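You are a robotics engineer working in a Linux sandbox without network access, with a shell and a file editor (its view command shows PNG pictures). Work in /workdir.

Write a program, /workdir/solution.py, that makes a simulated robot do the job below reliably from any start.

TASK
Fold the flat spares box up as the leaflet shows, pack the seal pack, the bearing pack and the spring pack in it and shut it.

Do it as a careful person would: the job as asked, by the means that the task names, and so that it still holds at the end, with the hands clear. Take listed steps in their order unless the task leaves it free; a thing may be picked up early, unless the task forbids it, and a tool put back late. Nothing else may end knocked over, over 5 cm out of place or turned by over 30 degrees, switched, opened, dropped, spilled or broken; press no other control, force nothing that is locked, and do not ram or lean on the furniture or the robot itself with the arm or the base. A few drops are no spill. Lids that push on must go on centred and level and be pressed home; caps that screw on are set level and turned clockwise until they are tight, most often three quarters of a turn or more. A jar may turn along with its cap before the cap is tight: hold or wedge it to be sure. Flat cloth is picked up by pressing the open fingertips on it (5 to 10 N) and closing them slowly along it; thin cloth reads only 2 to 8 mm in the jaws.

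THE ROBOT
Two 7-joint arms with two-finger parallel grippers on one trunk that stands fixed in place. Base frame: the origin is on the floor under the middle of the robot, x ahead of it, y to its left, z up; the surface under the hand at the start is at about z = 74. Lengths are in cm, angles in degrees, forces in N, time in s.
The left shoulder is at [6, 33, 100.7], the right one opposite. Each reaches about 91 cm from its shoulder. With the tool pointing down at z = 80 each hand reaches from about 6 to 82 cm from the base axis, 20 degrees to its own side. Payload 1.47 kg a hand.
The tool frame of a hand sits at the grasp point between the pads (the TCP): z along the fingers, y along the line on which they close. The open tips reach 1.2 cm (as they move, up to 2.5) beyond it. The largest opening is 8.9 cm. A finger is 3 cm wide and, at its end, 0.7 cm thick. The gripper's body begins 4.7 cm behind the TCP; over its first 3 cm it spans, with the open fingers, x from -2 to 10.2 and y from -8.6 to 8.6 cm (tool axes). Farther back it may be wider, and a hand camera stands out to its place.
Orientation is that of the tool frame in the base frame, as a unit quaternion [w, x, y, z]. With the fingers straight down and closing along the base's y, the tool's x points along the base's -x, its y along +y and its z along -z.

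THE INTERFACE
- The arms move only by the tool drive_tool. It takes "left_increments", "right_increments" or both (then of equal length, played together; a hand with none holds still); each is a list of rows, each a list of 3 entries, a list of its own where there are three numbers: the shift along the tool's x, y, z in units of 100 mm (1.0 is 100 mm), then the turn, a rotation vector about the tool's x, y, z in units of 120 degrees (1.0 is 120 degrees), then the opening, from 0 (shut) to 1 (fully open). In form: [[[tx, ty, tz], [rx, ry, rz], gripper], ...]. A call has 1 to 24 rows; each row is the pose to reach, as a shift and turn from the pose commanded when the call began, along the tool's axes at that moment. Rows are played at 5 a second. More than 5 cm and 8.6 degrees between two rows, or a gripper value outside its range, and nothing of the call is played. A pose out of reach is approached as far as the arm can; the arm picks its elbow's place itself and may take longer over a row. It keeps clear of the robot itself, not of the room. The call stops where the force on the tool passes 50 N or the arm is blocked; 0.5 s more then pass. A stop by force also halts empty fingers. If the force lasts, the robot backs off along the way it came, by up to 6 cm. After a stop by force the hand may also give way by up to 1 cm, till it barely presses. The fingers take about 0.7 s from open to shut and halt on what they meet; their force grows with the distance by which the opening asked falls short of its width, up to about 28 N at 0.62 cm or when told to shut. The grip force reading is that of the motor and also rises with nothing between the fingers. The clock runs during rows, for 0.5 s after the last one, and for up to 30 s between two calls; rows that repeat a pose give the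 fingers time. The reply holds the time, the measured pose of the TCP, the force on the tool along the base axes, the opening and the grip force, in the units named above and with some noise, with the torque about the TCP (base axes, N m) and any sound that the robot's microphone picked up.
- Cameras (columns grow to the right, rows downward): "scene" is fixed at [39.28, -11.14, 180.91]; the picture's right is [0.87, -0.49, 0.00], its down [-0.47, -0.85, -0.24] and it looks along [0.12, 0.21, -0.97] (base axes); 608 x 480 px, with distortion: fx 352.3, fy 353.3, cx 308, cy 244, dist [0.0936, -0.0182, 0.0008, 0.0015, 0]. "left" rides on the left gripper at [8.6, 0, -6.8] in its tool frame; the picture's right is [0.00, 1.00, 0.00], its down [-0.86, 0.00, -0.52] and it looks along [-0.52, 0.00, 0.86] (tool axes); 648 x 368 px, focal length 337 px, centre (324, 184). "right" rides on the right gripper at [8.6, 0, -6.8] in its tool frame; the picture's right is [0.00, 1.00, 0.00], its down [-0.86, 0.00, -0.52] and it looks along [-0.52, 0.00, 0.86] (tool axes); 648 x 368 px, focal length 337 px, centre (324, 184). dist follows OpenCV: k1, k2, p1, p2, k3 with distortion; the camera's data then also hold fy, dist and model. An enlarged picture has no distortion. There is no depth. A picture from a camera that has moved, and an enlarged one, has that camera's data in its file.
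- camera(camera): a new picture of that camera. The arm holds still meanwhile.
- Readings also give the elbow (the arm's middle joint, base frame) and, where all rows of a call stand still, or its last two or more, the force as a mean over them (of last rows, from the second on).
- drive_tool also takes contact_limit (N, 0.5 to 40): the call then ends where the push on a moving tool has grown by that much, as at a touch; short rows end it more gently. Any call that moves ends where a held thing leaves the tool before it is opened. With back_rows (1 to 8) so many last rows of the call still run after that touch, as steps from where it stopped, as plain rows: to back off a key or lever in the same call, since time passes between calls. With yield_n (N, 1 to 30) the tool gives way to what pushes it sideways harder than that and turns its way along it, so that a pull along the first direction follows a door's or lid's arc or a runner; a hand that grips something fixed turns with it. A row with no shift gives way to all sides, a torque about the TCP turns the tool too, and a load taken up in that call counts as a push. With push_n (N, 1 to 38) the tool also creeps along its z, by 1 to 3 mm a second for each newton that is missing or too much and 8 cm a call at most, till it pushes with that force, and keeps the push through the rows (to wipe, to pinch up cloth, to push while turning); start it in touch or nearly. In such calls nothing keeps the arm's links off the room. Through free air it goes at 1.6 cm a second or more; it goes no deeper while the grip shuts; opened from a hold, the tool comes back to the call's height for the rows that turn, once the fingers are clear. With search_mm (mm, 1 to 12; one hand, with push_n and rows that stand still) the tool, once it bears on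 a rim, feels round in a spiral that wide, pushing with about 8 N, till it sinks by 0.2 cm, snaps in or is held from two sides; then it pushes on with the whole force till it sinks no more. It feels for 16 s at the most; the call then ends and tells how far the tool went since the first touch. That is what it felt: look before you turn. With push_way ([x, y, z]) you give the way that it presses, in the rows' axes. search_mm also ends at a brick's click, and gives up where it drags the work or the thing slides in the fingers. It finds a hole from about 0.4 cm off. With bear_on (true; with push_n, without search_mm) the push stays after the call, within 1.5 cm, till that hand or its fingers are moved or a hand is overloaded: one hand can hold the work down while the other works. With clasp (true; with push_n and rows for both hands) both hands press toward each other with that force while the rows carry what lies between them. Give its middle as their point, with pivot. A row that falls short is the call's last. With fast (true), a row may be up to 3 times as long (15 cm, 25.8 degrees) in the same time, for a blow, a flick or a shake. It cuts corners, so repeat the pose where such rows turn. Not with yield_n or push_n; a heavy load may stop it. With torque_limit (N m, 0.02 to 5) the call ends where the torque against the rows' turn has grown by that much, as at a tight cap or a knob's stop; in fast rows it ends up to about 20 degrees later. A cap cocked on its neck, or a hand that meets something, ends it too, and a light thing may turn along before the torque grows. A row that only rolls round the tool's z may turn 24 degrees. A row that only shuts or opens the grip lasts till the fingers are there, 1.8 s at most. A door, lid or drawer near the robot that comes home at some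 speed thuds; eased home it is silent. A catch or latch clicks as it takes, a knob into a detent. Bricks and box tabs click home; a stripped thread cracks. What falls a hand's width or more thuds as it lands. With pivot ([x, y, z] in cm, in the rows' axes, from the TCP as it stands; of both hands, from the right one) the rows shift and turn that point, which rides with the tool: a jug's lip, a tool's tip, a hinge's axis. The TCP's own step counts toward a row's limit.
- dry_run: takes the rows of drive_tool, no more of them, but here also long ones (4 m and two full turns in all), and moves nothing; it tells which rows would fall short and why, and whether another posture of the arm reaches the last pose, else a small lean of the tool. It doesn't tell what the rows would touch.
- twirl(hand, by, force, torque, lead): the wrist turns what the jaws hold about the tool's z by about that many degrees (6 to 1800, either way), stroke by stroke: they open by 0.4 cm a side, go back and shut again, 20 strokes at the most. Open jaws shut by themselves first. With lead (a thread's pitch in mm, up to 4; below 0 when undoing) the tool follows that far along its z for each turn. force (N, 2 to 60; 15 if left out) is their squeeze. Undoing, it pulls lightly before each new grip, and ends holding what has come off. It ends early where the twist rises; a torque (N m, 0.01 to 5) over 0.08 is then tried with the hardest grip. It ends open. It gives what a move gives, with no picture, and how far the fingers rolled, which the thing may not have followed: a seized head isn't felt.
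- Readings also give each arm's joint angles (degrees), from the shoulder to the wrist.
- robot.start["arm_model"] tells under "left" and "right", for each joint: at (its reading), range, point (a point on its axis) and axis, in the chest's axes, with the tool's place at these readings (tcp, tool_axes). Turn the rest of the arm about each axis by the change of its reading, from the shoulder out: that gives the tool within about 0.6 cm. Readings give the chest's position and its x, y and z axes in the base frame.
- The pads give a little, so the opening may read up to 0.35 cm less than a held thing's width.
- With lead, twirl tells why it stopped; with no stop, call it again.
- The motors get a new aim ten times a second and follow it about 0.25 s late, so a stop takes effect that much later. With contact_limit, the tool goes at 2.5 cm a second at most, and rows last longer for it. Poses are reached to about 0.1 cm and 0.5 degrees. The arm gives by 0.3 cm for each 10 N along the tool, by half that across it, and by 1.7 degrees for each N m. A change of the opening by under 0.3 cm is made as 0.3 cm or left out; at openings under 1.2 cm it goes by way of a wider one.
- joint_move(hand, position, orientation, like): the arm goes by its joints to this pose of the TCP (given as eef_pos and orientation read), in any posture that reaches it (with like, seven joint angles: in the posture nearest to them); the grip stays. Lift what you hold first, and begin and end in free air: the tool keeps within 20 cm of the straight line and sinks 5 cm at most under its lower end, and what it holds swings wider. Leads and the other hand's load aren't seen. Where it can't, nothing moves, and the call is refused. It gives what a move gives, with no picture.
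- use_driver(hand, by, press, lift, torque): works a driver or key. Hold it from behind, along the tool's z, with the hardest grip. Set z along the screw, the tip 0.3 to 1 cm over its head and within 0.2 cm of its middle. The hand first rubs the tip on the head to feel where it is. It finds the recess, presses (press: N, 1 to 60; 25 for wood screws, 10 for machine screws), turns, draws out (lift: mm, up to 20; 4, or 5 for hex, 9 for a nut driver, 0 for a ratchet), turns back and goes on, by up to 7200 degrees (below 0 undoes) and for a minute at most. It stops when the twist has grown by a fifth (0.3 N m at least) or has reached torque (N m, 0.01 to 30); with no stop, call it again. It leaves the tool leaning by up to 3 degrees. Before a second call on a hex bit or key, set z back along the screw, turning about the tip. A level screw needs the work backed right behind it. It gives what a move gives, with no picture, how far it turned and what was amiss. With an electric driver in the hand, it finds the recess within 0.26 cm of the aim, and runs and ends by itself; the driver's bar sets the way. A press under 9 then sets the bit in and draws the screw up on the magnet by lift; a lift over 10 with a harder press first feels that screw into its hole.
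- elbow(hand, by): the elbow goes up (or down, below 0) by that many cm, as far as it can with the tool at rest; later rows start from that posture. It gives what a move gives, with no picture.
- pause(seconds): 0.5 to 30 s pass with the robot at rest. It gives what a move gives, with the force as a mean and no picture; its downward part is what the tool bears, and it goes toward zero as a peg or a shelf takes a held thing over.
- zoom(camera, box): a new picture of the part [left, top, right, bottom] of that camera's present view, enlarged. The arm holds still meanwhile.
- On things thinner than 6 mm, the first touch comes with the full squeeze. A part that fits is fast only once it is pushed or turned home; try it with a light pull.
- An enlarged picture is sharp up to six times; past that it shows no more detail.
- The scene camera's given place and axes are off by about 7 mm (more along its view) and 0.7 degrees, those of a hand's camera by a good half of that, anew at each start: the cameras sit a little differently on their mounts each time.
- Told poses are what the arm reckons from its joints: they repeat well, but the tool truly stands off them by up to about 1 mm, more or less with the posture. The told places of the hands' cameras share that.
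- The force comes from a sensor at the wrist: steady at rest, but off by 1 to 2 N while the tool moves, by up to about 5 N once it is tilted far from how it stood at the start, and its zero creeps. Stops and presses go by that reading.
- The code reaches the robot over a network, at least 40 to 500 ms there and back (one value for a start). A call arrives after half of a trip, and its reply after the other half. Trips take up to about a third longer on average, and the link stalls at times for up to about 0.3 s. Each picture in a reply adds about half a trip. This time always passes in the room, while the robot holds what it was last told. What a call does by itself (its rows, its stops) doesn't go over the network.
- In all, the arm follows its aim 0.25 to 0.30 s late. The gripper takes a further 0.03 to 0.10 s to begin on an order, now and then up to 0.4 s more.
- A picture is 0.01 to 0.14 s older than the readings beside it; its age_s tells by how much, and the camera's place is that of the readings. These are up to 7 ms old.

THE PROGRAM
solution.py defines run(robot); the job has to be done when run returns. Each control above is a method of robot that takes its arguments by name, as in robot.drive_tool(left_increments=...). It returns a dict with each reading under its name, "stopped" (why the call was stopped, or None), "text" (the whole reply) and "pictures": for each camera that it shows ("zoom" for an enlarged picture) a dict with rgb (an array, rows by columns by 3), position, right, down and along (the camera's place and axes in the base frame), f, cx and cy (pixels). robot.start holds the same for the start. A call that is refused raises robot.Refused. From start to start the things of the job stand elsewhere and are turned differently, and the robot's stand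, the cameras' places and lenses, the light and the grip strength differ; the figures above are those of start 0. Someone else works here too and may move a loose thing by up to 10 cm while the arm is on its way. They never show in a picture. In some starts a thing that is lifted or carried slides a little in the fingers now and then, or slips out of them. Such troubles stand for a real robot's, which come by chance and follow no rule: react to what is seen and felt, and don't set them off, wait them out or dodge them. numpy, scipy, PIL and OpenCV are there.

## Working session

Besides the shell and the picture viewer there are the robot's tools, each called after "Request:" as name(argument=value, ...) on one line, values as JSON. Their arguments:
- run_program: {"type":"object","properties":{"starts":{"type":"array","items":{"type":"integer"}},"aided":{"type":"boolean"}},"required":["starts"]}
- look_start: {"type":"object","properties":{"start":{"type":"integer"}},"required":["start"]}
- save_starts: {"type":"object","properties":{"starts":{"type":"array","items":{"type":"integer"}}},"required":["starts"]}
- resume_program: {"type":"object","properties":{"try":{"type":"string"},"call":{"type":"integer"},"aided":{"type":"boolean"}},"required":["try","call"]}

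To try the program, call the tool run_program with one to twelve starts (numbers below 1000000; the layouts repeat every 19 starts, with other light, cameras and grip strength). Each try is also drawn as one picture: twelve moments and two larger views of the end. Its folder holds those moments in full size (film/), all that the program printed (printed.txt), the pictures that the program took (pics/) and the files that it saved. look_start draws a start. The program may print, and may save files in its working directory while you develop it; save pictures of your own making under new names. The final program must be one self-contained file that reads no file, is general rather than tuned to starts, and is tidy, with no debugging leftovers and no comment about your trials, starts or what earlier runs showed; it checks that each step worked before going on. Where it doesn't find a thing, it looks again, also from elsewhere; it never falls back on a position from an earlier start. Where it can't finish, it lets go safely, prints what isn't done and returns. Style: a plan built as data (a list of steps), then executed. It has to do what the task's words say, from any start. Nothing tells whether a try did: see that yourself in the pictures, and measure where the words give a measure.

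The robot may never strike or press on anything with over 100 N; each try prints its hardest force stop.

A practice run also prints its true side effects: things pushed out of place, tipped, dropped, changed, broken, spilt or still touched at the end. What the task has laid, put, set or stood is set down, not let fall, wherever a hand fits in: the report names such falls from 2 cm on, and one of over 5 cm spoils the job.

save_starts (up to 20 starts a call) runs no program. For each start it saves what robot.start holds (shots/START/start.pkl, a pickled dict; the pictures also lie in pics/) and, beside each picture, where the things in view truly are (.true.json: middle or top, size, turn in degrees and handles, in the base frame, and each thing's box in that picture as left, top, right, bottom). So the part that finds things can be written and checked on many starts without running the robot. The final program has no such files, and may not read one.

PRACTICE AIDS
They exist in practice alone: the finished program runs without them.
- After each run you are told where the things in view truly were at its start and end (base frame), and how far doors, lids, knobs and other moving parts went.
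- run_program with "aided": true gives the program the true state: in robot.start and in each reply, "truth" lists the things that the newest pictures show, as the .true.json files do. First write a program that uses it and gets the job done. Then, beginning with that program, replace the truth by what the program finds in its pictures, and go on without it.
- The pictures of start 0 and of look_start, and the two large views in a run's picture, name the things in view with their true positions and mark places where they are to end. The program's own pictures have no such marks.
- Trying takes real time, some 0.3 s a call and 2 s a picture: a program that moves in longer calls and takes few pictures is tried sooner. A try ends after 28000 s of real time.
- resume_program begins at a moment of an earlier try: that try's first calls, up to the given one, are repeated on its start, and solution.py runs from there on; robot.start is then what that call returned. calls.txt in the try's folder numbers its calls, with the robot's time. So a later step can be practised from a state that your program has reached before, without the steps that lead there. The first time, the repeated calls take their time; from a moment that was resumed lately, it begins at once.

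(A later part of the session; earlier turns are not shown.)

```bash
cd /workdir/src; cat d_job.py f_plan.py
```

```text
# ---------------------------------------------------------------- the job

MIDDLE = np.array([0, 4.0, 0])
MAP_X, MAP_Y = np.indices(MAP_SHAPE) * MAP_CELL + MAP_CORNER[:, None, None]


def footprint(slabs):
    """The cells of the map that lie under convex blocks."""
    mask = np.zeros(MAP_SHAPE, np.uint8)
    for slab in slabs:
        cells = (slab[:, :2] - MAP_CORNER)[:, ::-1] / MAP_CELL
        cv2.fillConvexPoly(mask, cv2.convexHull(np.int32(cells * 8)), 1, shift=3)
    return mask > 0


def room(free):
    """For each cell of the map, how far it is from the nearest cell that is not free."""
    return ndimage.distance_transform_edt(free) * MAP_CELL


def cell(point):
    return tuple(np.clip(np.round((point[:2] - MAP_CORNER) / MAP_CELL), 0, np.array(MAP_SHAPE) - 1).astype(int))


def lid_axes(wall, lid):
    """The lid's crease in the box frame, the way along the lid and the way into it, for these crease angles."""
    a = wall + lid
    return (np.array([0, 6.4 + 4.8 * cosd(wall), CARD / 2 + 4.8 * sind(wall)]),
            np.array([0, cosd(a), sind(a)]), np.array([0, -sind(a), cosd(a)]))


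class Job:
    """What is known of the table, the box and the packs, and the moves that work on them."""

    def __init__(self, robot):
        self.rig = Rig(robot)
        self.eyes = Eyes(self.rig, TABLE)
        self.box = None                               # the frame of the box
        self.angles = dict.fromkeys(BOX.hinges, 0.0)  # the angle of each crease
        self.loose = {}                               # creases that may have moved, and by how much
        self.bent = {}                                # how far each crease was last bent over
        self.views = []                               # the pictures in which the box was last found
        self.packs = {}                               # the frame of each pack
        self.sides = self.bare = None                 # the table's edges, and the map of its free cells
        self.station = None                           # the frame in which the box is worked
        self.holder = None                            # the hand that pins the box, and where

    # ------------------------------------------------------------ looking

    @property
    def table(self):
        return Frame(0, 0, self.eyes.table, 0)

    @property
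    def locked(self):
        return self.rig.heard.count('click') >= 2

    def box_slabs(self, frame=None):
        return BOX.slabs(BOX.placed(frame or self.box, self.angles))

    def pack_slabs(self, name):
        return PACK_SOLIDS[name].slabs(PACK_SOLIDS[name].placed(self.packs[name], {}))

    def on_table(self, margin=0.0):
        near, right, left = self.sides
        return (MAP_X > near + margin) & (MAP_Y > right + margin) & (MAP_Y < left - margin)

    def overview(self, ahead=56):
        """Pictures of the whole table from high up on both sides."""
        self.let_go()
        views = []
        for y, outward in ((34, 0), (42, 22)):
            self.rig.go({h: [self.table.tip([ahead, s * y, 34], s * EY, lean(outward, s * EY), MAX_GAP)]
                         for h, s in SIDE.items()}, settle=1)
            views += [self.eyes.view(h) for h in HANDS]
        return views

    def fit_box(self, views, frame, folded=()):
        """Fit the box near a frame; the creases in `folded` may stand at any angle."""
        angles = dict(self.angles)
        for name in folded:
            if name == 'flap':
                continue
            parent = BOX.panels[name].parent
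            if parent in folded and 'ear' not in name:
                choices = [{parent: a, name: b} for a, b in itertools.product(range(0, 105, 8), range(0, 105, 12))]
            else:
                choices = [{name: a} for a in range(-20 if 'ear' in name else 0, 125, 5)]
            angles.update(max([{name: angles[name]}] + choices, key=lambda choice: (
                self.eyes.overlap(views, BOX, 'card', frame, {**angles, **choice})
                - 3 * sum(abs({**angles, **choice}[n] - self.angles[n]) for n in folded))))
        upright = [name for name in self.loose if 'ear' in name or 'side' in name and angles[name] > 55
                   or 'wing' in name and angles[name] > 70 or name == 'flap']
        loose = {name: spread for name, spread in self.loose.items() if name not in upright}
        fit = self.eyes.fit(views, BOX, 'card', frame, angles, loose)
        for name in upright:
            angle = self.eyes.cut_edge(views, fit.frame, fit.angles, name)
            if angle is not None:
                fit.angles[name] = angle
        return fit

    def find_box(self, views, folded=()):
        """Take the box's place and angles from these pictures, if they show it; it may have been moved."""
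        fits = [self.fit_box(views, self.box, folded)] if self.box else []
        if not fits or fits[0].share < 0.55:
            guess = self.box or Frame(55, 0, self.eyes.table, 0)
            frame = self.eyes.search(views, BOX, 'card', guess, self.angles, guess.yaw + np.arange(0, 360, 6))
            fits.append(self.fit_box(views, frame, folded))
        fit = max(fits, key=lambda f: f.count)
        if fit.share < 0.45 or fit.count < 60:
            return False
        self.box, self.angles, self.views = fit.frame, fit.angles, views
        return True

    def look(self, **expected):
        """Find the box from where the hands are, else from above. Name the creases just folded with their angles."""
        expected = {name.replace('_', ' '): angle for name, angle in expected.items()}
        self.angles.update(expected)
        self.loose.update(dict.fromkeys(expected, 6.0))
        if self.find_box([self.eyes.view(h) for h in HANDS], expected):
            return
        held = self.holder
        if not self.find_box(self.overview(), list(self.loose)):
            raise Trouble('the box is not to be seen')
        self.watch(*HANDS)
        if held:
            raise Trouble('the box had to be let go to be seen')

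    def find_pack(self, name, views):
        """Take a pack's place from these pictures, if they show it."""
        solid, colour = PACK_SOLIDS[name], PACKS[name].colour
        frame = Frame(*self.packs.get(name, self.box).origin[:2], self.eyes.table, 0)
        for _ in range(2):
            guess = frame
            frame = self.eyes.search(views, solid, colour, guess, {}, range(0, 180, 15), self.on_table())
            if np.linalg.norm(frame.origin - guess.origin) < 2:
                break
        if footprint(self.box_slabs())[cell(frame.origin)]:
            frame.origin[2] += CARD
        fit = self.eyes.fit(views, solid, colour, frame, {}, {})
        if fit.share < 0.5 or fit.count < 15:
            return False
        self.packs[name] = fit.frame
        return True

    def find_packs(self, names):
        """Look over the whole table for packs, again from elsewhere for those that are missed."""
        for ahead in (56, 44, 66):
            views = self.overview(ahead)
            names = [name for name in names if not self.find_pack(name, views)]
            if not names:
                return views
        raise Trouble(f'the {names[0]} is not to be seen')

    # ------------------------------------------------------------ small moves

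    def raised(self, hand, height):
        """The hand's pose, lifted till its fingertips are that high over the table."""
        rise = self.eyes.table + height - self.rig.tip(hand)[2]
        pose = self.rig.cmd[hand]
        return self.rig.arm[hand].within_reach(pose.moved(EZ * rise)) if rise > 0 else pose

    def watch(self, *hands):
        """Lift these hands to where their cameras see the whole box."""
        x, y, _ = self.box.point([0, 5, 0])
        height, gap = (30, MAX_GAP) if self.angles['back wall'] > 15 else (22, 0)
        self.rig.go({h: [self.raised(h, 9), self.table.tip([x, y + SIDE[h] * 14, height], SIDE[h] * EY, gap=gap)]
                     for h in hands}, settle=1, slack=8)
        if not self.holder:
            for hand in hands:
                self.rig.unwind(hand)

    def release(self):
        """Take the hand that pins the box off it."""
        if self.holder:
            hand, self.holder = self.holder[0], None
            self.rig.sync(hand)
            self.rig.move(hand, self.raised(hand, 9))
            self.rig.sync(hand)
            self.watch(hand)

    def let_go(self):
        """Open the fingers a little and draw both hands back along them and up, clear of everything."""
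        self.holder = None
        for hand in sorted(HANDS, key=lambda h: -self.rig.tip(h)[2]):
            self.rig.sync(hand)
            pose = self.rig.cmd[hand]
            if self.rig.tip(hand)[2] > self.eyes.table + 20:
                continue
            if self.rig.gap(hand) > 0.15:
                pose = pose.opened(min(self.rig.gap(hand) + 1.2, MAX_GAP))
            try:
                self.rig.move(hand, pose, settle=2, slack=8)
                self.rig.move(hand, pose.moved(EZ * 4 - pose.R[:, 2] * 3), step=2, slack=8)
                self.rig.move(hand, self.raised(hand, 22), slack=8)
            except Trouble as trouble:
                print(f'the {hand} hand did not come free: {trouble}')
            self.rig.sync(hand)

    def land(self, hand, pose):
        """Press a fingertip lightly on the table near a pose; gives how far over that pose it rests."""
        self.rig.move(hand, pose.moved(EZ * 0.8), settle=3)
        self.rig.tare(hand)
        self.rig.move(hand, pose.moved(EZ * 0.2), contact_limit=8)
        self.rig.press(hand, [self.rig.cmd[hand]] * 5, 6, way=-EZ)
        rise = self.rig.cmd[hand].p[2] - pose.p[2]
        if self.rig.force(hand)[2] < 2:
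            raise Trouble('the finger found no table under it')
        return rise

    def hold(self, hand, X, Y, bearing=0, tilt=15):
        """Pin the base of the box to the table with one shut hand."""
        self.bring_back()
        if self.holder == (hand, X, Y):
            return
        self.release()
        out = np.array([SIDE[hand] * cosd(bearing), sind(bearing), 0])

        def tip(height):
            return self.box.tip([X, Y, height], out, lean(tilt, -out), at=(1.5, 0, 0))

        self.rig.move(hand, tip(12), tip(6.5), settle=2)
        self.rig.tare(hand)
        self.rig.move(hand, tip(0.7), contact_limit=6)
        inward = self.rig.arm[hand].points[1] - self.box.origin
        self.rig.press(hand, [self.rig.cmd[hand]] * 8, 26, way=lean(8, inward), bear_on=True)
        self.holder = hand, X, Y
        self.look()
        if np.linalg.norm(self.box.local(self.rig.tip(hand, (1.5, 0, 0))) - [X, Y, CARD]) > 1.5:
            raise Trouble('the box was not where the hand came down')

    # ------------------------------------------------------------ packs

    def grasps(self, name):
        """The ways to take a pack by two opposite faces, best first, as hand and orientation in the pack's frame."""
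        frame, pack = self.packs[name], PACKS[name]
        others = [slab for other in self.packs if other != name for slab in self.pack_slabs(other)]
        walls = [slab for slab in self.box_slabs() if np.ptp(slab[:, 2]) > 1 and slab[:, 2].min() < frame.origin[2] + 2]
        low = room(~footprint(others + walls))
        high = room(~footprint([slab for slab in self.box_slabs() if slab[:, 2].max() > self.eyes.table + 6]))
        options = []
        for (hand, arm), a in itertools.product(self.rig.arm.items(), range(0, 360, 90)):
            out = unit((frame.origin - arm.points[1]) * [1, 1, 0])
            x, y = heading(frame.yaw + a), heading(frame.yaw + a + 90)
            if x @ out < -0.3:
                continue
            span = pack.width if a % 180 else pack.length
            fingers = [frame.origin + y * s * (span / 2 + 1) + x * t for s in (1, -1) for t in (1, -1)]
            body = [frame.origin + part for part in (x * 6, x * 11, y * 7, -y * 7)]
            cost = (8 * (span - pack.width) - 3 * x @ out + 60 * max(0, 0.9 - min(low[cell(p)] for p in fingers))
                    + 20 * max(0, 2.5 - min(high[cell(p)] for p in body)))
            for tilt, toward in ((0, out), (8, out), (15, x * (x @ out)), (28, x * (x @ out))):
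                R = aim(lean(tilt, toward + 1e-6), x)
                spare = min(arm.spare_reach(Pose(frame.origin + EZ * z, R, 0)) for z in (3, 12))
                if spare > 0.5:
                    options.append((cost + tilt - min(spare, 25) / 2, hand, frame.R.T @ R))
        if not options:
            raise Trouble(f'the {name} is out of reach')
        return [option[1:] for option in sorted(options, key=lambda option: option[0])]

    @staticmethod
    def grip_pose(name, frame, hold, height, play):
        """The pose astride a pack in this frame, `height` over where it is gripped, the jaws wider by `play`."""
        R, pack = frame.R @ hold, PACKS[name]
        span = pack.width if abs(hold[0, 1]) > 0.7 else pack.length
        low = 1.5 * abs(R[2, 0]) + 3 * abs(R[2, 1])
        return Pose(frame.origin + EZ * (0.35 + low + height) - R[:, 2] * tip_reach(span), R, min(span + play, MAX_GAP))

    def pick(self, name):
        """Shut a hand on a pack. Gives the hand and its orientation in the frame of the pack."""
        for _ in range(4):
            aimed, (hand, hold) = self.packs[name], self.grasps(name)[0]
            inside = footprint(self.box_slabs())[cell(aimed.origin)]
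            play = 0.9 if inside else 2.6
            self.stand_aside(OTHER[hand])
            high, near = (self.grip_pose(name, aimed, hold, z, play) for z in (20, 8))
            self.rig.move(hand, self.raised(hand, 22), self.rig.arm[hand].within_reach(high), near, settle=2, slack=3)
            if not self.find_pack(name, [self.eyes.view(hand)]):
                self.find_packs([name])
                continue
            frame, period = self.packs[name], PACKS[name].period
            spin = (frame.yaw - aimed.yaw + period / 2) % period - period / 2
            if np.linalg.norm(frame.origin - aimed.origin) < 1.5 and abs(spin) < 15:
                break
        else:
            raise Trouble(f'the {name} does not stay in one place')
        frame = self.packs[name] = Frame(*frame.origin, aimed.yaw + spin)
        down, shut = (self.grip_pose(name, frame, hold, 0, p) for p in (play, -0.3))
        self.rig.move(hand, down.moved(EZ * (5.5 if inside else 2.5)), settle=1)
        self.lower(hand, down, 0.6)
        self.rig.move(hand, self.rig.cmd[hand].opened(shut.gap), settle=3)
        if not -0.15 < self.rig.gap(hand) - shut.gap < 0.7 or not self.gripping(hand):
            raise Trouble(f'the fingers missed the {name}')
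        return hand, hold

    def lower(self, hand, pose, short, **options):
        """Go down to a pose, or to a touch that comes no more than `short` above it."""
        try:
            self.rig.move(hand, pose, step=1, contact_limit=5, **options)
        except Trouble:
            if self.rig.cmd[hand].p[2] - pose.p[2] > short:
                raise

    def gripping(self, hand):
        return self.rig.last[hand + '_grasp_force'] > 3

    def stand_aside(self, hand):
        s = SIDE[hand]
        aside = self.table.tip([48, s * 36, 28], s * EY)
        if self.rig.cmd[hand].distance(aside)[0] > 15:
            self.rig.move(hand, self.raised(hand, 22), aside)

    def carry(self, name, hand, hold, route):
        """Deliver a held pack; if its way or its place is blocked, take it back and set it down where it was."""
        try:
            self.deliver(name, hand, hold, route)
        except Trouble:
            if self.gripping(hand):
                gaps = [np.linalg.norm(frame.origin + EZ * height - self.rig.tip(hand)) for frame, height in route]
                self.deliver(name, hand, hold, route[int(np.argmin(gaps))::-1])
            raise

    def deliver(self, name, hand, hold, route):
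        """Take a held pack along (frame, height) stops, set it down at the last frame and let go of it."""
        end = route[-1][0]
        self.rig.move(hand, *[self.grip_pose(name, frame, hold, height, -0.3) for frame, height in route], step=3,
                      settle=1, carrying=True)
        if not self.gripping(hand):
            raise Trouble(f'the {name} slipped out')
        self.packs[name] = end
        self.lower(hand, self.grip_pose(name, end, hold, 0, -0.3), 1.5, carrying=True)
        above = self.grip_pose(name, end, hold, 8, 0.8)
        self.rig.move(hand, self.rig.cmd[hand].opened(above.gap), settle=2)
        self.rig.move(hand, above, settle=2)

    def height_over(self, name, start, end):
        """How high a pack has to be carried between two places to pass over all that lies between."""
        height = 1.0
        for slab in self.box_slabs() + [s for other in self.packs if other != name for s in self.pack_slabs(other)]:
            space = room(~footprint([slab]))
            if min(space[cell(start + (end - start) * t)] for t in np.linspace(0, 1, 30)) < 5:
                height = max(height, slab[:, 2].max() - self.eyes.table + 0.7)
        return height

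    # ------------------------------------------------------------ making room

    def survey(self):
        """Find the box, the table's edges and the packs, and choose where to fold."""
        for hand, s in SIDE.items():
            self.rig.hop(hand, self.table.tip([52, s * 34, 34], s * EY, gap=MAX_GAP))
        views = self.overview()
        if not self.find_box(views):
            views += self.overview(44) + self.overview(66)
            if not self.find_box(views):
                return False
        self.sides = self.eyes.table_sides(views, self.box_slabs())
        self.bare = self.eyes.bare_table(views, self.sides)
        missed = [name for name in PACKS if not self.find_pack(name, views)]
        if missed:
            self.find_packs(missed)
        covered = self.box_slabs() + [slab for name in PACKS for slab in self.pack_slabs(name)]
        self.bare |= (room(~footprint(covered)) < 2.5) & self.on_table()
        self.station = Frame(max(51.5, self.sides[0] + 7), -10, self.eyes.table, 90)
        return True

    def route(self):
        """The frames that the flat box is dragged through: over to the station, round, and into place."""
        if abs(wrap(self.station.yaw - self.box.yaw)) < 15:
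            return [self.station]
        centre = self.station.point(MIDDLE)
        centre[0] = max(centre[0], self.sides[0] + 10)
        return [Frame(*(centre - turn(EZ, yaw) @ MIDDLE), yaw) for yaw in (self.box.yaw, 90)] + [self.station]

    def work_area(self):
        """The cells that the box sweeps on its route and that the fingers need around it."""
        slabs, frames = [], [self.box] + self.route()
        for a, b in zip(frames, frames[1:]):
            for t in np.linspace(0, 1, 25):
                yaw = a.yaw + t * wrap(b.yaw - a.yaw)
                middle = a.point(MIDDLE) * (1 - t) + b.point(MIDDLE) * t
                slabs += self.box_slabs(Frame(*(middle - turn(EZ, yaw) @ MIDDLE), yaw))
        slabs.append(self.station.point([(x, y, 0) for x in (-19, 19) for y in (-12, 12)]))
        return footprint(slabs)

    def in_the_way(self, name, area):
        upright = abs(self.grasps(name)[0][1][2, 2]) > 0.999
        return room(~area)[footprint(self.pack_slabs(name))].min() < 1.5 or not upright

    def parking(self, name, hand, area):
        """The nearest free place and turn for a pack outside the work area."""
        start, pack = self.packs[name], PACKS[name]
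        others = footprint([slab for other in self.packs if other != name for slab in self.pack_slabs(other)])
        radius = math.hypot(pack.width, pack.length) / 2
        space = np.minimum.reduce([room(~area) - 1.5, room(self.bare) - 0.5, room(~others) - 2]) - radius
        shoulder = self.rig.arm[hand].points[1]
        span = np.hypot(MAP_X - shoulder[0], MAP_Y - shoulder[1])
        cost = np.hypot(MAP_X - start.origin[0], MAP_Y - start.origin[1]) + 25 * np.clip(1 - space, 0, None)
        cost[(span > 66) | (span < 30) | (space < -1.5)] = np.inf
        best = np.unravel_index(np.argmin(cost), MAP_SHAPE)
        if not np.isfinite(cost[best]):
            return None
        return Frame(MAP_X[best], MAP_Y[best], self.eyes.table, start.yaw)

    def clear_packs(self):
        """Set aside the packs that lie where the box is to be turned and folded, or too far off."""
        area = self.work_area()
        for name in sorted(PACKS, key=lambda n: -abs(self.packs[n].origin[1] - self.station.origin[1])):
            if self.in_the_way(name, area):
                hand, hold = self.pick(name)
                start, end = self.packs[name], self.parking(name, hand, area)
                if end is None:
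                    raise Trouble(f'there is no room for the {name}')
                height = self.height_over(name, start.origin, end.origin)
                self.carry(name, hand, hold, [(start, height), (end, height)])
        self.find_box(self.find_packs(list(PACKS)))
        area = self.work_area()
        return not any(room(~area)[footprint(self.pack_slabs(name))].min() < 0.5 for name in PACKS)

    def drag(self, goal):
        """One stroke toward a frame, with a fingertip of each hand pressed on the box."""
        middle = self.box.point(MIDDLE)
        shift = (goal.point(MIDDLE) - middle) * 1.05
        spin = float(np.clip(wrap(goal.yaw - self.box.yaw) * 1.35, -50, 50))
        flat = footprint([slab for slab in self.box_slabs() if np.ptp(slab[:, 2]) < 1])
        raised = footprint([slab for slab in self.box_slabs() if np.ptp(slab[:, 2]) >= 1])
        inland = (room(ndimage.binary_closing(flat)) > 1.8) & (room(~raised) > 2.8)
        arms = {}
        for hand, s in SIDE.items():
            way = heading(90 * s - spin / 2)
            reach = 13 if way @ self.box.R[:, 1] < -0.3 else 17  # short of the front wall's double crease
            spots = [way * r - self.box.R[:, 1] * back for back in (4, 2, 0) for r in np.arange(5, reach, 0.5)]
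            spots = [spot for spot in spots if inland[cell(middle + spot)]]
            if not spots:
                raise Trouble('the box offers no place to drag it by')
            arms[hand] = spots[-1]

        def tip(hand, t, height):
            point = middle + shift * t + turn(EZ, spin * t) @ arms[hand]
            return self.table.tip([*point[:2], height], heading(60 * SIDE[hand] + spin * (t - 0.5)))

        self.rig.go({h: [tip(h, 0, 10), tip(h, 0, 2.5)] for h in HANDS}, settle=1)
        self.rig.go({h: [tip(h, 0, 0.55)] for h in HANDS}, contact_limit=8)
        self.rig.go({h: [self.rig.cmd[h]] * 3 for h in HANDS}, push_n=4)
        heights = {h: self.rig.tip(h)[2] - self.eyes.table for h in HANDS}
        for hand in HANDS:
            self.rig.sync(hand)
        self.rig.go({h: [tip(h, t, heights[h]) for t in np.linspace(0, 1, 15)[1:]] for h in HANDS}, push_n=4)
        for hand in HANDS:
            self.rig.sync(hand)
        self.rig.go({h: [self.raised(h, 5)] for h in HANDS})
        for hand in HANDS:
            self.rig.sync(hand)
        yaw = self.box.yaw + spin / 1.35
        self.box = Frame(*(middle + shift / 1.05 - turn(EZ, yaw) @ MIDDLE), yaw)
        middle = self.box.point(MIDDLE)
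        self.rig.go({h: [self.table.tip([middle[0], middle[1] + s * 16, 27], s * EY)] for h, s in SIDE.items()},
                    settle=1)
        self.look()

    def bring_box(self):
        """Drag the flat box to the station, its lid toward the robot."""
        def off(goal):
            return np.linalg.norm(goal.point(MIDDLE) - self.box.point(MIDDLE)), abs(wrap(goal.yaw - self.box.yaw))

        for _ in range(16):
            route = self.route()
            if len(route) == 1 and off(route[0])[0] < 0.9 and off(route[0])[1] < 2.5:
                return True
            self.drag(route[0] if len(route) == 1 or off(route[0])[0] > 5 else route[1])
        return False

    def bring_back(self):
        """Bring the box back to its station if it has strayed."""
        shift = self.box.origin - self.station.origin
        if np.linalg.norm(shift) > 3 or shift[0] > 2 or abs(wrap(self.box.yaw - self.station.yaw)) > 8:
            self.release()
            if self.locked:
                self.take_tray()
                self.leave_tray()
            elif not self.bring_box():
                raise Trouble('the box would not go back to its place')

    def calibrate(self):
        """Learn how the hand cameras sit on their mounts from pictures of the flat box from all round."""
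        views, middle = [], self.box.point(MIDDLE)
        for bearing, height in ((45, 22), (135, 30), (90, 14), (90, 24)):
            self.rig.go({h: [self.table.tip(middle * [1, 1, 0] + heading(s * bearing) * [5, 15, 0] + EZ * height,
                                            heading(s * bearing))] for h, s in SIDE.items()}, settle=2)
            views += [self.eyes.view(h) for h in HANDS]
            if not self.find_box(views[-2:]):
                return False
        for _ in range(2):
            fit = self.eyes.fit(views, BOX, 'card', self.box, {}, {}, calibrate=True)
            self.box = fit.frame
        if fit.share < 0.75:
            self.eyes.mount = {h: np.zeros(6) for h in HANDS}
        self.watch(*HANDS)
        return fit.share >= 0.75


# ---------------------------------------------------------------- the plan

TABLE = 74.0
Step = namedtuple('Step', 'name action arguments tries creases', defaults=((), 3, ()))
FRONT, BACK = ('front wall', 'wall top', 'inner wall'), ('back wall', 'lid')
PLAN = [
    Step('find the box and the packs', Job.survey, tries=2),
    Step('set the packs aside', Job.clear_packs, tries=8),
    Step('turn the flat box lid toward the robot', Job.bring_box),
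    Step('see that no pack is in the way', Job.clear_packs, tries=5),
    Step('check the cameras on the flat box', Job.calibrate),
    Step('lift the right side', Job.lift_side, ('right',), 6, ('right side',)),
    Step('fold the right side up', Job.bend_side, ('right',), 3, ('right side',)),
    Step('lift the left side', Job.lift_side, ('left',), 6, ('left side',)),
    Step('fold the left side up', Job.bend_side, ('left',), 3, ('left side',)),
    Step('fold the left front ear in', Job.fold_ear, ('left', 'front')),
    Step('fold the left back ear in', Job.fold_ear, ('left', 'back')),
    Step('stand the left side upright', Job.square_side, ('left',)),
    Step('fold the right front ear in', Job.fold_ear, ('right', 'front')),
    Step('fold the right back ear in', Job.fold_ear, ('right', 'back')),
    Step('stand the right side upright', Job.square_side, ('right',)),
    Step('fold the front wall up', Job.raise_front, (), 6, FRONT),
    Step('roll the inner wall over the ears', Job.roll_front, (), 4, FRONT),
    Step('press its tabs into the slots', Job.lock_tabs),
    Step('fold the back wall and the lid up', Job.raise_back, (), 3, BACK),
    Step('fold the wings up', Job.roll_wings, (), 3, ('left wing', 'right wing')),
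    Step('fold the left wing in', Job.pinch_wing, ('left',), 5),
    Step('fold the right wing in', Job.pinch_wing, ('right',), 5),
    Step('fold the flap in', Job.fold_flap, (), 3, ('flap',)),
    *[Step(f'pack the {name}', Job.put_in, (name,), 8) for name in PACKS],
    Step('count the packs in the tray', Job.count_packs, tries=4),
    Step('shut the lid', Job.shut_lid, (), 4, BACK),
    Step('see that the wings are inside', Job.check_wings, tries=2),
]


def attempt(job, step):
    """Try a step till it has worked, looking afresh after any trouble."""
    for _ in range(step.tries):
        try:
            if step.action(job, *step.arguments):
                return True
            print(f'{step.name}: it did not work')
        except Trouble as trouble:
            print(f'{step.name}: {trouble}')
            try:
                job.let_go()
                if job.box:
                    job.watch(*HANDS)
                    job.look(**{name: job.angles[name] for name in step.creases})
            except Trouble as more:
                print(f'{step.name}: {more}')
    return False


def run(robot):
    job = Job(robot)
    for done, step in enumerate(PLAN):
        if not attempt(job, step):
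            print('Not done: ' + '; '.join(left.name for left in PLAN[done:]))
            break
    else:
        print('The box is folded, packed and shut.')
    try:
        job.let_go()
    except Trouble as trouble:
        print(f'letting go: {trouble}')
```

```bash
cd /workdir/src; cat b_model.py; cat z_dev.py; cat x_a.py x_trace.py peek.py; ls ../runs | tail -30
```

```text
# ---------------------------------------------------------------- the box

CARD = 0.28
Panel = namedtuple('Panel', 'parent hinge outward outline')


def box_panels():
    """Each panel of the flat box: what it hangs on, a point of its crease, the way it lies from there, its outline."""
    def both(half):
        return half + [(-x, y) for x, y in half[::-1]]

    panels = {
        'base': Panel(None, (0, 0), (0, 1), both([(10.15, -6.43), (10.15, 6.4)])),
        'front wall': Panel('base', (0, -6.43), (0, -1), both([(10.25, -11.22), (10.25, -6.43)])),
        'wall top': Panel('front wall', (0, -11.22), (0, -1), both([(9.9, -11.86), (9.9, -11.22)])),
        'inner wall': Panel('wall top', (0, -11.86), (0, -1),
                            both([(3.4, -16.38), (3.5, -16.7), (6.5, -16.7), (6.6, -16.38), (9.68, -16.38),
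                                  (9.86, -11.86)])),
        'back wall': Panel('base', (0, 6.4), (0, 1), both([(10.2, 6.4), (10.2, 11.2)])),
        'lid': Panel('back wall', (0, 11.2), (0, 1), both([(9.78, 11.2), (9.78, 23.01)])),
        'flap': Panel('lid', (0, 23.01), (0, 1), both([(9.15, 23.01), (8.1, 26.9)])),
    }
    wing = [(9.7, 11.75), (10.5, 12.0), (11.38, 12.68), (12.64, 14.17), (13.6, 16.2), (13.6, 20.8), (9.7, 22.3)]
    side = [(10.15, -6.06), (14.9, -6.06), (14.9, 6.06), (10.15, 6.06)]
    for hand, s in SIDE.items():
        panels[f'{hand} side'] = Panel('base', (s * 10.15, 0), (s, 0), [(s * x, y) for x, y in side])
        panels[f'{hand} wing'] = Panel('lid', (s * 9.7, 17), (s, 0), [(s * x, y) for x, y in wing])
        for end, t, tip in (('front', -1, 12.0), ('back', 1, 11.67)):
            ear = [(10.45, 6.06), (14.71, 6.06), (14.71, tip - 1.95), (13.68, tip), (10.45, tip)]
            panels[f'{hand} {end} ear'] = Panel(f'{hand} side', (s * 12, t * 6.06), (0, t),
                                                [(s * x, t * y) for x, y in ear])
    return panels


class Solid:
    """A thing made of hinged slabs, with sample points along their rims."""

    def __init__(self, panels, thickness):
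        self.panels, self.thickness = panels, thickness
        self.hinges = [name for name, panel in panels.items() if panel.parent]
        self.corners, self.rims = {}, {}
        for name, panel in panels.items():
            outline = np.array(panel.outline, float)
            low, high = (np.c_[outline, np.full(len(outline), z)] for z in (0, thickness))
            self.corners[name] = np.vstack([low, high])
            edges = [edge for face in (low, high) for edge in zip(face, np.roll(face, -1, 0))] + list(zip(low, high))
            rim = []
            for a, b in edges:
                n = int(np.linalg.norm(b - a) / 0.6)
                rim += [np.r_[a + (b - a) * (k + 0.5) / n, unit(b - a)] for k in range(n)]
            self.rims[name] = np.array(rim)
        self.owner = np.concatenate([[name] * len(rim) for name, rim in self.rims.items()])
        self.swings = {hinge: np.array([hinge in self.chain(name) for name in self.owner]) for hinge in self.hinges}

    def chain(self, name):
        return [name] + self.chain(self.panels[name].parent) if name else []

    def placed(self, frame, angles):
        """For each panel its turn and shift into the base frame, and a point and the axis of its crease."""
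        out = {None: (frame.R, frame.origin)}
        for name, panel in self.panels.items():
            R, t = out[panel.parent][:2]
            point, axis = np.array([*panel.hinge, CARD / 2]), np.array([panel.outward[1], -panel.outward[0], 0.0])
            T = cv2.Rodrigues(axis * math.radians(angles.get(name, 0.0)))[0]
            out[name] = (R @ T, t + R @ (point - T @ point), t + R @ point, R @ axis)
        del out[None]
        return out

    def slabs(self, placed):
        return [self.corners[name] @ R.T + t for name, (R, t, _, _) in placed.items()]

    def rim(self, placed):
        points = np.vstack([self.rims[name][:, :3] @ R.T + t for name, (R, t, _, _) in placed.items()])
        tangents = np.vstack([self.rims[name][:, 3:] @ R.T for name, (R, _, _, _) in placed.items()])
        return points, tangents


BOX = Solid(box_panels(), CARD)
Pack = namedtuple('Pack', 'width length period colour slot')
PACK_HEIGHT = 1.8
PACKS = {'seal pack': Pack(4.6, 7.0, 180, 'green', (5.7, 0.3)),
         'bearing pack': Pack(4.8, 4.8, 90, 'blue', (0.3, 0.3)),
         'spring pack': Pack(4.0, 7.5, 180, 'yellow', (-6.0, 0.3))}


def pack_solid(pack):
    x, y = pack.width / 2, pack.length / 2
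    return Solid({'pack': Panel(None, (0, 0), (0, 1), [(-x, -y), (x, -y), (x, y), (-x, y)])}, PACK_HEIGHT)


PACK_SOLIDS = {name: pack_solid(pack) for name, pack in PACKS.items()}

import builtins, pickle, time, traceback
_log = open('log.txt', 'w')
_log2 = open('log2.txt', 'w')
def print(*a, file2=0, **k):
    builtins.print(*a, **k, file=_log2 if file2 else _log, flush=True)
log = print
np.set_printoptions(precision=2, suppress=True, linewidth=200)
TRUTH, NCALL, DATA, STEP = {}, [0], [], ['']
USE_TRUTH = False
JOB = [None]
def tname(n):
    n = n.replace('flat spares box ', '').replace('lid wing', 'wing').replace('lid flap', 'flap')
    return n.replace('left', '@').replace('right', 'left').replace('@', 'right')
def short(n): return n if n == 'lid' else ''.join(w[0] for w in n.split())
_call = Rig.call
def _dev_call(self, name, **args):
    r = _call(self, name, **args)
    NCALL[0] += 1
    for t in r.get('truth') or []:
        TRUTH[tname(t['name'])] = dict(t, call=NCALL[0])
    if r.get('stopped') or 'out of reach' in r['text']:
        log('   [%d] STOP' % NCALL[0], (r.get('stopped') or ''.join(re.findall('.*out of reach.*', r['text'])))[:130])
    if JOB[0] and JOB[0].box and 'left_eef_pos' in r and name != 'camera':
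        b = JOB[0].box
        print(NCALL[0], name[:5], *['%s%s%s g%.1f/%.0f F%s' % (h[0], '*' if h + '_increments' in args or args.get('hand') == h else ' ', b.local(self.measured(h).p + self.measured(h).R[:, 2] * tip_reach(self.gap(h))).round(2), self.gap(h), r[h + '_grasp_force'], (self.force(h) @ b.R).round(0)) for h in HANDS], *[k for k in ('push_n', 'contact_limit') if k in args], *([np.int32(r[h + '_joint angles']) for h in HANDS] if r.get('stopped') or 'out of reach' in r['text'] else []), file2=1)
    if 'heard' in r['text']: log('   [%d]' % NCALL[0], *re.findall('heard.*', r['text']))
    if name == 'camera' and args['camera'] in HANDS:
        h = args['camera']
        DATA.append(dict(tag=STEP[0], call=NCALL[0], hand=h, pic={k: v for k, v in r['pictures'][h].items() if k != 'rgb'}, png=cv2.imencode('.png', r['pictures'][h]['rgb'])[1], truth=r.get('truth'), pose={k: (self.measured(k).p, self.measured(k).R, self.gap(k)) for k in HANDS}))
    return r
Rig.call = _dev_call
def true_box():
    b = TRUTH['flat spares box']; yaws = [b['yaw']]
    for k, off in (('front wall', 180), ('back wall', 0), ('right side', 90), ('left side', -90)):
        if k in TRUTH:
            a = TRUTH[k]['axis']; d = wrap(math.degrees(math.atan2(a[1], a[0])) - off - b['yaw'])
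            if abs(d) < 1: yaws += [b['yaw'] + d] * 2
    return Frame(*b['centre'][:2], 74, np.mean(yaws))
_find_box = Job.find_box
FITS = []
_fit_box = Job.fit_box
def _dev_fit_box(self, *a, **k):
    f = _fit_box(self, *a, **k); FITS.append(f); return f
Job.fit_box = _dev_fit_box
def _dev_find_box(self, views, folded=()):
    FITS.clear(); before = dict(box=self.box and (*self.box.origin, self.box.yaw), angles=dict(self.angles), loose=dict(self.loose), folded=list(folded), n=len(views), mount=dict(self.eyes.mount), white=dict(self.eyes.white))
    DATA[-1]['look'] = before
    ok = _find_box(self, views, folded)
    s = '  [%d] look %s' % (NCALL[0], ' '.join('%.2f/%d' % (f.share, f.count) for f in FITS))
    if self.box: s += ' at %.1f %.1f %.0f' % (*self.box.origin[:2], self.box.yaw)
    if 'flat spares box' in TRUTH and self.box:
        t = true_box(); e = t.local(self.box.origin); s += ' err %.2f %.2f %.1f |' % (e[0], e[1], wrap(self.box.yaw - t.yaw))
        for n in BOX.hinges:
            if n in TRUTH and TRUTH[n]['call'] > NCALL[0] - len(views):
                a = TRUTH[n]['now']; d = self.angles.get(n, 0) - a
                if n in folded or abs(d) > 3 or abs(a - TRUTH.get('_' + n, 0)) > 3: s += ' %s %.0f(%+.0f)' % (short(n), a, d); TRUTH['_' + n] = a
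                if USE_TRUTH: self.angles[n] = a if abs(a) > 0.5 else 0
        if USE_TRUTH: self.box, ok = t, True
    else: s += ' |' + ''.join(' %s %.0f' % (short(n), self.angles[n]) for n in folded)
    log(s)
    return ok
Job.find_box = _dev_find_box
_find_pack = Job.find_pack
def _dev_find_pack(self, name, views):
    ok = _find_pack(self, name, views)
    e = self.packs[name].origin[:2] - TRUTH[name]['centre'][:2] if ok and name in TRUTH else None
    if not ok or e is not None and np.abs(e).max() > (0.3 if self.eyes.mount['left'].any() else 0.9): log('  [%d] pack' % NCALL[0], name, ok, e)
    return ok
Job.find_pack = _dev_find_pack
_attempt = attempt
def attempt(job, step):
    STEP[0] = step.name; JOB[0] = job
    state = {k: v for k, v in job.__dict__.items() if k not in ('rig', 'eyes', 'views')}
    enc = lambda v: ('F', *v.origin, v.yaw) if isinstance(v, Frame) else {k: enc(x) for k, x in v.items()} if isinstance(v, dict) else v
    STATES[step.name] = pickle.dumps(dict(call=NCALL[0], job=enc(state), mount=job.eyes.mount, white=job.eyes.white, table=job.eyes.table, heard=job.rig.heard, cmd={h: (c.p, c.R, c.gap) for h, c in job.rig.cmd.items()}, model=MODEL[0]))
    log('[%d] t=%.0f %s' % (NCALL[0], job.rig.last['t'], step.name))
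    if 'left_joint angles' in job.rig.last: print('J', step.name, *[(np.round(job.rig.last[h + '_joint angles']), np.round(job.rig.arm[h].posture(job.rig.cmd[h]))) for h in HANDS], file2=1)
    return _attempt(job, step)
STATES, MODEL, RESUME = {}, [None], None
_run = run
def run(robot):
    try:
        if RESUME:
            import base64, zlib
            name, blob = RESUME; st = pickle.loads(zlib.decompress(base64.b64decode(blob)))
            robot.start.setdefault('arm_model', st['model'][0]); robot.start.setdefault('chest position', st['model'][1])
            for h in HANDS:
                c = st['cmd'][h]; x, y, z, w = Rotation.from_matrix(c[1]).as_quat()
                for k, v in (('_eef_pos', list(c[0])), ('_orientation', [w, x, y, z]), ('_finger_gap', c[2]), ('_ft_force', [0, 0, 0])): robot.start.setdefault(h + k, v)
            robot.start.setdefault('t', 0)
            dec = lambda v: Frame(*v[1:]) if isinstance(v, tuple) and v and v[0] == 'F' else {k: dec(x) for k, x in v.items()} if isinstance(v, dict) else v
            init = Job.__init__
            def _init(self, robot):
                init(self, robot); self.__dict__.update(dec(st['job'])); self.eyes.mount, self.eyes.white, self.eyes.table = st['mount'], st['white'], st['table']
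                self.angles = {**dict.fromkeys(BOX.hinges, 0.0), **self.angles}; self.rig.heard = st['heard']; self.rig.cmd = {h: Pose(*c) for h, c in st['cmd'].items()}
            Job.__init__ = _init; NCALL[0] = st['call']
            del PLAN[:[s.name for s in PLAN].index(globals().get('RENAME', name))]
        MODEL[0] = (robot.start['arm_model'], robot.start['chest position'])
        _run(robot)
    except Exception:
        log(traceback.format_exc()[-900:])
    finally:
        pickle.dump(DATA, open('data.pkl', 'wb')); pickle.dump(STATES, open('states.pkl', 'wb'))
TRACE, CHUNK, SHOW, CAMS, BELOW, LAST = ('wing in',), 4, ('lw', 'rw', 'lid', 'bw', 'f'), ('scene',), 13, None
def probe(self):
    self.take_lid('right'); log(self.rig.last['right_joint angles'])
    h = 'left'
    self.rig.move(h, self.wing_grip(h, 46, 5, 7), self.wing_grip(h, 46, 5)); self.rig.move(h, self.wing_grip(h, 46), settle=3)
    self.rig.move(h, *[self.wing_grip(h, a) for a in np.linspace(46, -20, 8)], settle=3)
    self.rig.move(h, self.wing_grip(h, 5))
    self.draw_off(*HANDS); self.look(left_wing=95); log(self.stands_out('left wing'), self.stands_out('right wing'))
    return True
_tl = Job.take_lid
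def tl(self, hand): _tl(self, hand); log('joints', hand, self.rig.last[hand + '_joint angles'], self.rig.cmd[hand].distance(self.rig.measured(hand)))
Job.take_lid = tl
i = [s.name for s in PLAN].index('fold the left wing in')
PLAN.insert(i, Step('probe', probe, (), 1)); RENAME = 'probe'
TRACE, CHUNK, SHOW, LAST = globals().get('TRACE', ()), globals().get('CHUNK', 24), globals().get('SHOW', ()), globals().get('LAST')
_att2 = attempt
def attempt(job, step):
    JOB[0] = job
    ok = _att2(job, step._replace(tries=globals().get('TRIES', step.tries)))
    if LAST and LAST in step.name: raise SystemExit
    return ok
_run2 = run
def run(robot):
    try: _run2(robot)
    except SystemExit: pass
def trace(rig, hands, tag=''):
    job = JOB[0]; f = {h: rig.force(h) @ job.box.R for h in HANDS}; tips = {h: job.box.local(rig.tip(h)) for h in HANDS}
    for cam in globals().get('CAMS', ('scene',)): r = rig.call('camera', camera=cam)
    n = len(globals().get('CAMS', ('scene',)))
    s = ' '.join('%s %.0f' % (short(k), TRUTH[k]['now']) for k in BOX.hinges if k in TRUTH and TRUTH[k]['call'] > NCALL[0] - n and (short(k) in SHOW))
    if TRUTH.get('flat spares box', {}).get('call', 0) > NCALL[0] - n:
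        t = true_box(); s += ' box %s %.0f' % (job.box.local(t.origin)[:2].round(1), wrap(t.yaw - job.box.yaw))
    log('  T%d' % NCALL[0], tag, *['%s %s g%.1f F%s' % (h[0], tips[h].round(1), rig.gap(h), f[h].round(0)) for h in hands], s)
_go = Rig.go
def _trace_go(self, ways, step=4.0, settle=0, **k):
    if not any(w in STEP[0] for w in TRACE): return _go(self, ways, step=step, settle=settle, **k)
    n = max(map(len, ways.values())); chunk = 99 if 'push_n' in k else CHUNK
    for i in range(0, n, chunk):
        part = {h: w[i:i + chunk] or w[-1:] for h, w in ways.items()}
        _go(self, part, step=step, settle=settle if i + chunk >= n else 0, **k)
        if any(JOB[0].box.local(self.tip(h))[2] < globals().get('BELOW', 9.5) and h in globals().get('WHO', HANDS) for h in ways): trace(self, list(ways))
Rig.go = _trace_go
import numpy as np
def run(robot):
    s = robot.start
    print(s.get('text', '')[:1500])
    for cam in ('scene', 'left', 'right'):
        r = robot.camera(camera=cam)
        print(cam, [(t['name'].replace('flat spares box', ''), round(t['now'], 1)) for t in r.get('truth') or [] if 'now' in t and abs(t['now']) > 0.5],
              [(t['centre'], t['yaw']) for t in r.get('truth') or [] if t['name'] == 'flat spares box'])
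    r = robot.pause(seconds=1)
    print({k: r[k] for k in r if 'force' in k or 'eef' in k})
079_start203
079_start204
079_start205
079_start206
079_start207
079_start208
079_start209
080_start43
081_start43
082_start210
082_start211
082_start212
082_start213
082_start214
082_start215
082_start216
082_start217
082_start218
082_start221
083_start211
084_start219
084_start220
084_start222
084_start223
084_start224
084_start225
084_start226
084_start227
084_start228
084_start240
```

```bash
cd /workdir/runs/084_start223; cat printed.txt; sed -n 270,330p calls.txt | cut -c1-260; ls; ls pics | tail -40
```

```text
fold the flap in: a pose is out of reach
fold the flap in: the box is not to be seen
fold the flap in: the box is not to be seen
fold the flap in: the box is not to be seen
fold the flap in: a pose is out of reach
fold the flap in: the box is not to be seen
Not done: fold the flap in; pack the seal pack; pack the bearing pack; pack the spring pack; count the packs in the tray; shut the lid; see that the wings are inside
270 549.0 s drive_tool
271 549.2 s camera
272 549.4 s camera
273 552.2 s drive_tool
274 553.9 s drive_tool
275 556.5 s drive_tool
276 558.7 s drive_tool
277 563.2 s drive_tool
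278 564.6 s drive_tool
279 575.3 s pause
280 579.1 s drive_tool
281 580.6 s drive_tool
282 581.8 s drive_tool
283 584.1 s drive_tool
284 584.2 s camera
285 584.4 s camera
286 587.3 s drive_tool
287 589.6 s drive_tool
288 591.4 s drive_tool
289 593.4 s drive_tool
290 597.7 s drive_tool
291 599.4 s drive_tool
292 610.0 s pause
293 613.8 s drive_tool
294 615.3 s drive_tool
295 616.5 s drive_tool
296 619.6 s drive_tool
297 621.2 s joint_move
298 621.4 s camera
299 621.5 s camera
300 623.5 s drive_tool
301 626.5 s drive_tool
302 628.4 s drive_tool
303 634.5 s drive_tool
304 635.3 s drive_tool
305 636.7 s drive_tool
306 637.6 s drive_tool
307 638.9 s drive_tool
308 642.5 s drive_tool
309 644.6 s joint_move
310 644.8 s camera
311 644.9 s camera
312 648.0 s drive_tool
313 648.1 s camera
314 648.3 s camera
315 649.8 s drive_tool
316 649.9 s camera
317 650.0 s camera
318 660.8 s drive_tool
319 662.6 s drive_tool
320 668.7 s drive_tool
321 669.5 s drive_tool
322 680.1 s pause
323 682.0 s drive_tool
324 683.4 s drive_tool
325 686.1 s drive_tool
326 688.3 s drive_tool
327 690.2 s joint_move
328 690.3 s camera
329 690.5 s camera
330 693.3 s drive_tool
calls.txt
film
film.png
pics
printed.txt
solution.py
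362_left.json
362_left.png
363_right.json
363_right.png
375_left.json
375_left.png
376_right.json
376_right.png
378_left.json
378_left.png
379_right.json
379_right.png
381_left.json
381_left.png
382_right.json
382_right.png
384_left.json
384_left.png
385_right.json
385_right.png
387_left.json
387_left.png
388_right.json
388_right.png
390_left.json
390_left.png
391_right.json
391_right.png
400_left.json
400_left.png
401_right.json
401_right.png
403_left.json
403_left.png
404_right.json
404_right.png
406_left.json
406_left.png
407_right.json
407_right.png
```

```bash
cd /workdir/src; cat py; cat t2.py; cat sm; cat lg; cat show.py; cat pv.py; grep -n "table_sides" -A32 c_eyes.py | head -60; ls ../shots | tr '\n' ' '
```

```text
#!/bin/bash
cd /workdir/src; PYTHONPATH=$PYTHONPATH:/workdir/src python3 "$@"
from off import *
import pickle,json,glob,os,warnings
warnings.simplefilter('ignore')
rows=[]
for s in sorted(map(int,os.listdir('/workdir/shots'))):
    st=pickle.load(open(f'/workdir/shots/{s}/start.pkl','rb'))
    for h in HANDS:
        p=st['pictures'][h]; rgb=p['rgb']; T=json.load(open(f'/workdir/shots/{s}/pics/000_{h}.true.json'))
        T=T if isinstance(T,list) else T.get('things',T)
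        A=np.array([p['right'],p['down'],p['along']]); 
        def proj(P):
            q=(np.array(P)-p['position'])@A.T; return np.array([p['cx'],p['cy']])+p['f']*q[...,:2]/q[...,2:]
        o={}
        for t in T:
            if t['name'] in ('spring pack','seal pack','bearing pack','flat spares box'):
                c=np.array(t['centre']); R=turn(EZ,t['yaw']); 
                pts=np.array([[x,y,0] for x in np.linspace(-1.7,1.7,9) for y in np.linspace(-2,2,9)])@R.T+[c[0],c[1],75.8 if 'pack' in t['name'] else 74.3]
                u=np.int32(proj(pts)); ok=(u[:,0]>=0)&(u[:,0]<648)&(u[:,1]>=0)&(u[:,1]<368)
                if ok.mean()>0.9:
                    px=rgb[u[ok,1],u[ok,0]].astype(float); px=px[px.max(1)>70]
                    if len(px)>50:
                        sat=(px.max(1)-px.min(1))/px.max(1); px=px[sat>=np.median(sat)]
                        o[t['name'][:4]]=np.median(px,0).astype(int)
        g=rgb.reshape(-1,3).astype(float); g=g[(g.max(1)>70)&(g.max(1)-g.min(1)<0.2*g.max(1))]
        rows.append((np.percentile(g[:,1],70),s,h[0],o))
for g,s,h,o in sorted(rows,key=lambda r:r[0]):
    if 'spri' in o or g>185 or g<120: print(int(g),s,h,' '.join(f'{k}{tuple(v.tolist())}' for k,v in sorted(o.items())))
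print(np.percentile([r[0] for r in rows],[0,5,25,50,75,95,100]))
#!/usr/bin/env python3
"""compact summary of logs"""
import sys,glob,re,os
n=sys.argv[1] if len(sys.argv)>1 else sorted(os.listdir('/workdir/runs'))[-1][:3]
for d in sorted(glob.glob(f'/workdir/runs/{n}*')):
    if not os.path.exists(d+'/log.txt'): print(d,'no log'); continue
    L=open(d+'/log.txt').read().splitlines(); out=[]; E=[]; step=''; cal=False; nd=0
    for l in L:
        m=re.match(r'\[(\d+)\] t=(\d+) (.*)',l)
        if m:
            step=m[3]; cal|='side up' in step
            out.append('\n' if False else f"<{m[1]} {''.join(w[0] for w in step.split() if w not in('the','and'))}>"); continue
        m=re.match(r'\s*\[(\d+)\] look (.*?) at (\S+) (\S+) (\S+)(?: err (\S+) (\S+) (\S+))? \|(.*)',l)
        if m:
            sh=max(float(x.split('/')[0]) for x in m[2].split()); e=[float(m[i]) for i in (6,7,8)] if m[6] else [0,0,0]
            bad=cal and (sh<0.7 or max(abs(e[0]),abs(e[1]))>0.3 or abs(e[2])>0.8) or sh<0.5
            if cal: E.append(e)
            if 'turn' in step or 'find' in step: out.append(f'({float(m[3]):.0f},{float(m[4]):.0f},{m[5]})')
            if bad: out.append(f'[{m[1]} sh{m[2]} e{e}]')
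            if m[9].strip(): out.append(m[9].strip().replace('(+0)','').replace('(-0)','')+';')
            continue
        if 'held thing left' in l and 'wing' in step: continue
        out.append('\n   !'+l.strip()[:150]+'\n')
    import numpy as np
    print('==',os.path.basename(d),'bias',np.round(np.median(E,0),2) if E else '',' '.join(out).replace('\n \n','\n').replace(' \n   !',' !').replace('\n ',' '))
#!/bin/bash
cd /workdir; n=$(ls runs | tail -1 | cut -c1-3); for d in runs/${1:-$n}*; do echo "== $d"; cat $d/log.txt; done; date
exec(open('/workdir/src/pv.py').read())
import sys
run,a,b=sys.argv[1],int(sys.argv[2]),int(sys.argv[3]); cam=sys.argv[4] if len(sys.argv)>4 else ''
fs=[f for f in sorted(glob.glob(f'/workdir/runs/{run}/pics/*{cam}.png')) if a<=int(os.path.basename(f)[:3])<=b][:16]
ims=[]
for f in fs:
    im=cv2.imread(f)[...,::-1].copy(); cv2.putText(im,os.path.basename(f),(4,28),0,0.9,(255,0,0),2); ims.append(im)
mont(ims,4 if len(ims)>9 else 3,0.48 if len(ims)>9 else 0.6)
exec(open('/workdir/src/off.py').read())
import json,glob,os
CAM=np.array([[0,1,0],[-0.857,0,-0.515],[-0.515,0,0.857]])
def pic(path):
    p=json.load(open(path[:-4]+'.json')); p['rgb']=cv2.imread(path)[...,::-1].copy()
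    R=np.array([p['right'],p['down'],p['along']]).T@CAM
    return p,Pose(np.array(p['position'])-R@[8.6,0,-6.8],R,8.9)
def pair(run,n,eyes):
    P={'left':pic(f'/workdir/runs/{run}/pics/{n:03d}_left.png'),'right':pic(f'/workdir/runs/{run}/pics/{n+1:03d}_right.png')}
    hands={h:P[h][1] for h in HANDS}
    vs=[View(P[h][0],h,hands,eyes) for h in HANDS]
    for v,h in zip(vs,HANDS): v.rgb=P[h][0]['rgb']
    return vs
def pairs(run):
    fs=sorted(os.path.basename(f) for f in glob.glob(f'/workdir/runs/{run}/pics/*.png'))
    return [int(f[:3]) for f in fs if f.endswith('left.png') and f'{int(f[:3])+1:03d}_right.png' in fs]
TRAY={**dict.fromkeys(BOX.hinges,0.0),'front wall':89.5,'wall top':81,'inner wall':98,'back wall':44,'lid':17,**{f'{h} {p}':a for h in HANDS for p,a in (('side',89.5),('front ear',89.5),('back ear',94))}}
def tray_job(eyes,**a):
    j=object.__new__(Job); j.eyes=eyes; j.box=Frame(53.5,-6,74,90); j.angles={**TRAY,**{k.replace('_',' '):v for k,v in a.items()}}
    j.loose={n:6.0 for n in ('back wall','lid','left wing','right wing')}; return j
238:    def table_sides(self, views, things):
239-        """The near, right and left edges of the table: the first long lines from its middle outward."""
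240-        sides = []
241-        for axis, first, way, span in ((0, 62, -1, (-42, 42)), (1, -25, -1, (48, 85)), (1, 25, 1, (48, 85))):
242-            across, along = first + way * np.arange(0, 45, 0.2), np.arange(*span, 0.5)
243-            grid = np.stack(np.meshgrid(across, along, indexing='ij'), -1)[..., ::1 - 2 * axis]
244-            points = np.dstack([grid, np.full(grid.shape[:2], self.table)])
245-            lines, counts = np.zeros(len(across)), np.zeros(len(across))
246-            for view in views:
247-                pixels = view.project(points)
248-                free = view.clear * (1 - cv2.dilate(view.draw(things), np.ones((13, 13), np.uint8)))
249-                seen = ndimage.minimum_filter1d(view.at(free, pixels), 9, axis=0) > 0.99
250-                light = ndimage.uniform_filter1d(view.at(view.light, pixels), 5, axis=1)
251-                contrast = ndimage.maximum_filter1d(light, 5, axis=0) - ndimage.minimum_filter1d(light, 5, axis=0)
252-                lines += (ndimage.maximum_filter1d(contrast > 0.07, 3, axis=0) & seen).sum(1)
253-                counts += seen.sum(1)
254-            unseen = np.maximum.accumulate(counts[::-1])[::-1] < 15
255-            edge = (lines > 0.6 * np.maximum(counts, 25)) | unseen
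256-            sides.append(across[np.argmax(edge)] + 0.5 * way if edge.any() else across[-1])
257-        return sides
258-
259-    def bare_table(self, views, sides):
260-        """The cells of the map that show nothing but the grey table top."""
261-        x, y = np.indices(MAP_SHAPE) * MAP_CELL + MAP_CORNER[:, None, None]
262-        within = (x > sides[0]) & (y > sides[1]) & (y < sides[2])
263-        bare = np.zeros(MAP_SHAPE, bool)
264-        for view in views:
265-            light, seen = view.from_above(view.light, self.table)
266-            grey = seen & within & (view.from_above(view.hsv[..., 1].copy(), self.table)[0] < 0.14)
267-            if grey.any():
268-                usual = np.median(light[grey])
269-                bare |= grey & (light < usual + 0.22) & (light > usual - 0.5)
270-        return ndimage.binary_closing(bare, iterations=1)
0 1 10 100 101 102 103 104 105 106 107 108 109 11 110 111 112 113 114 115 116 117 118 119 12 120 121 122 123 124 125 126 127 128 129 13 130 131 132 133 134 135 136 137 138 139 14 15 16 17 18 2 3 4 5 6 7 8 9 
```

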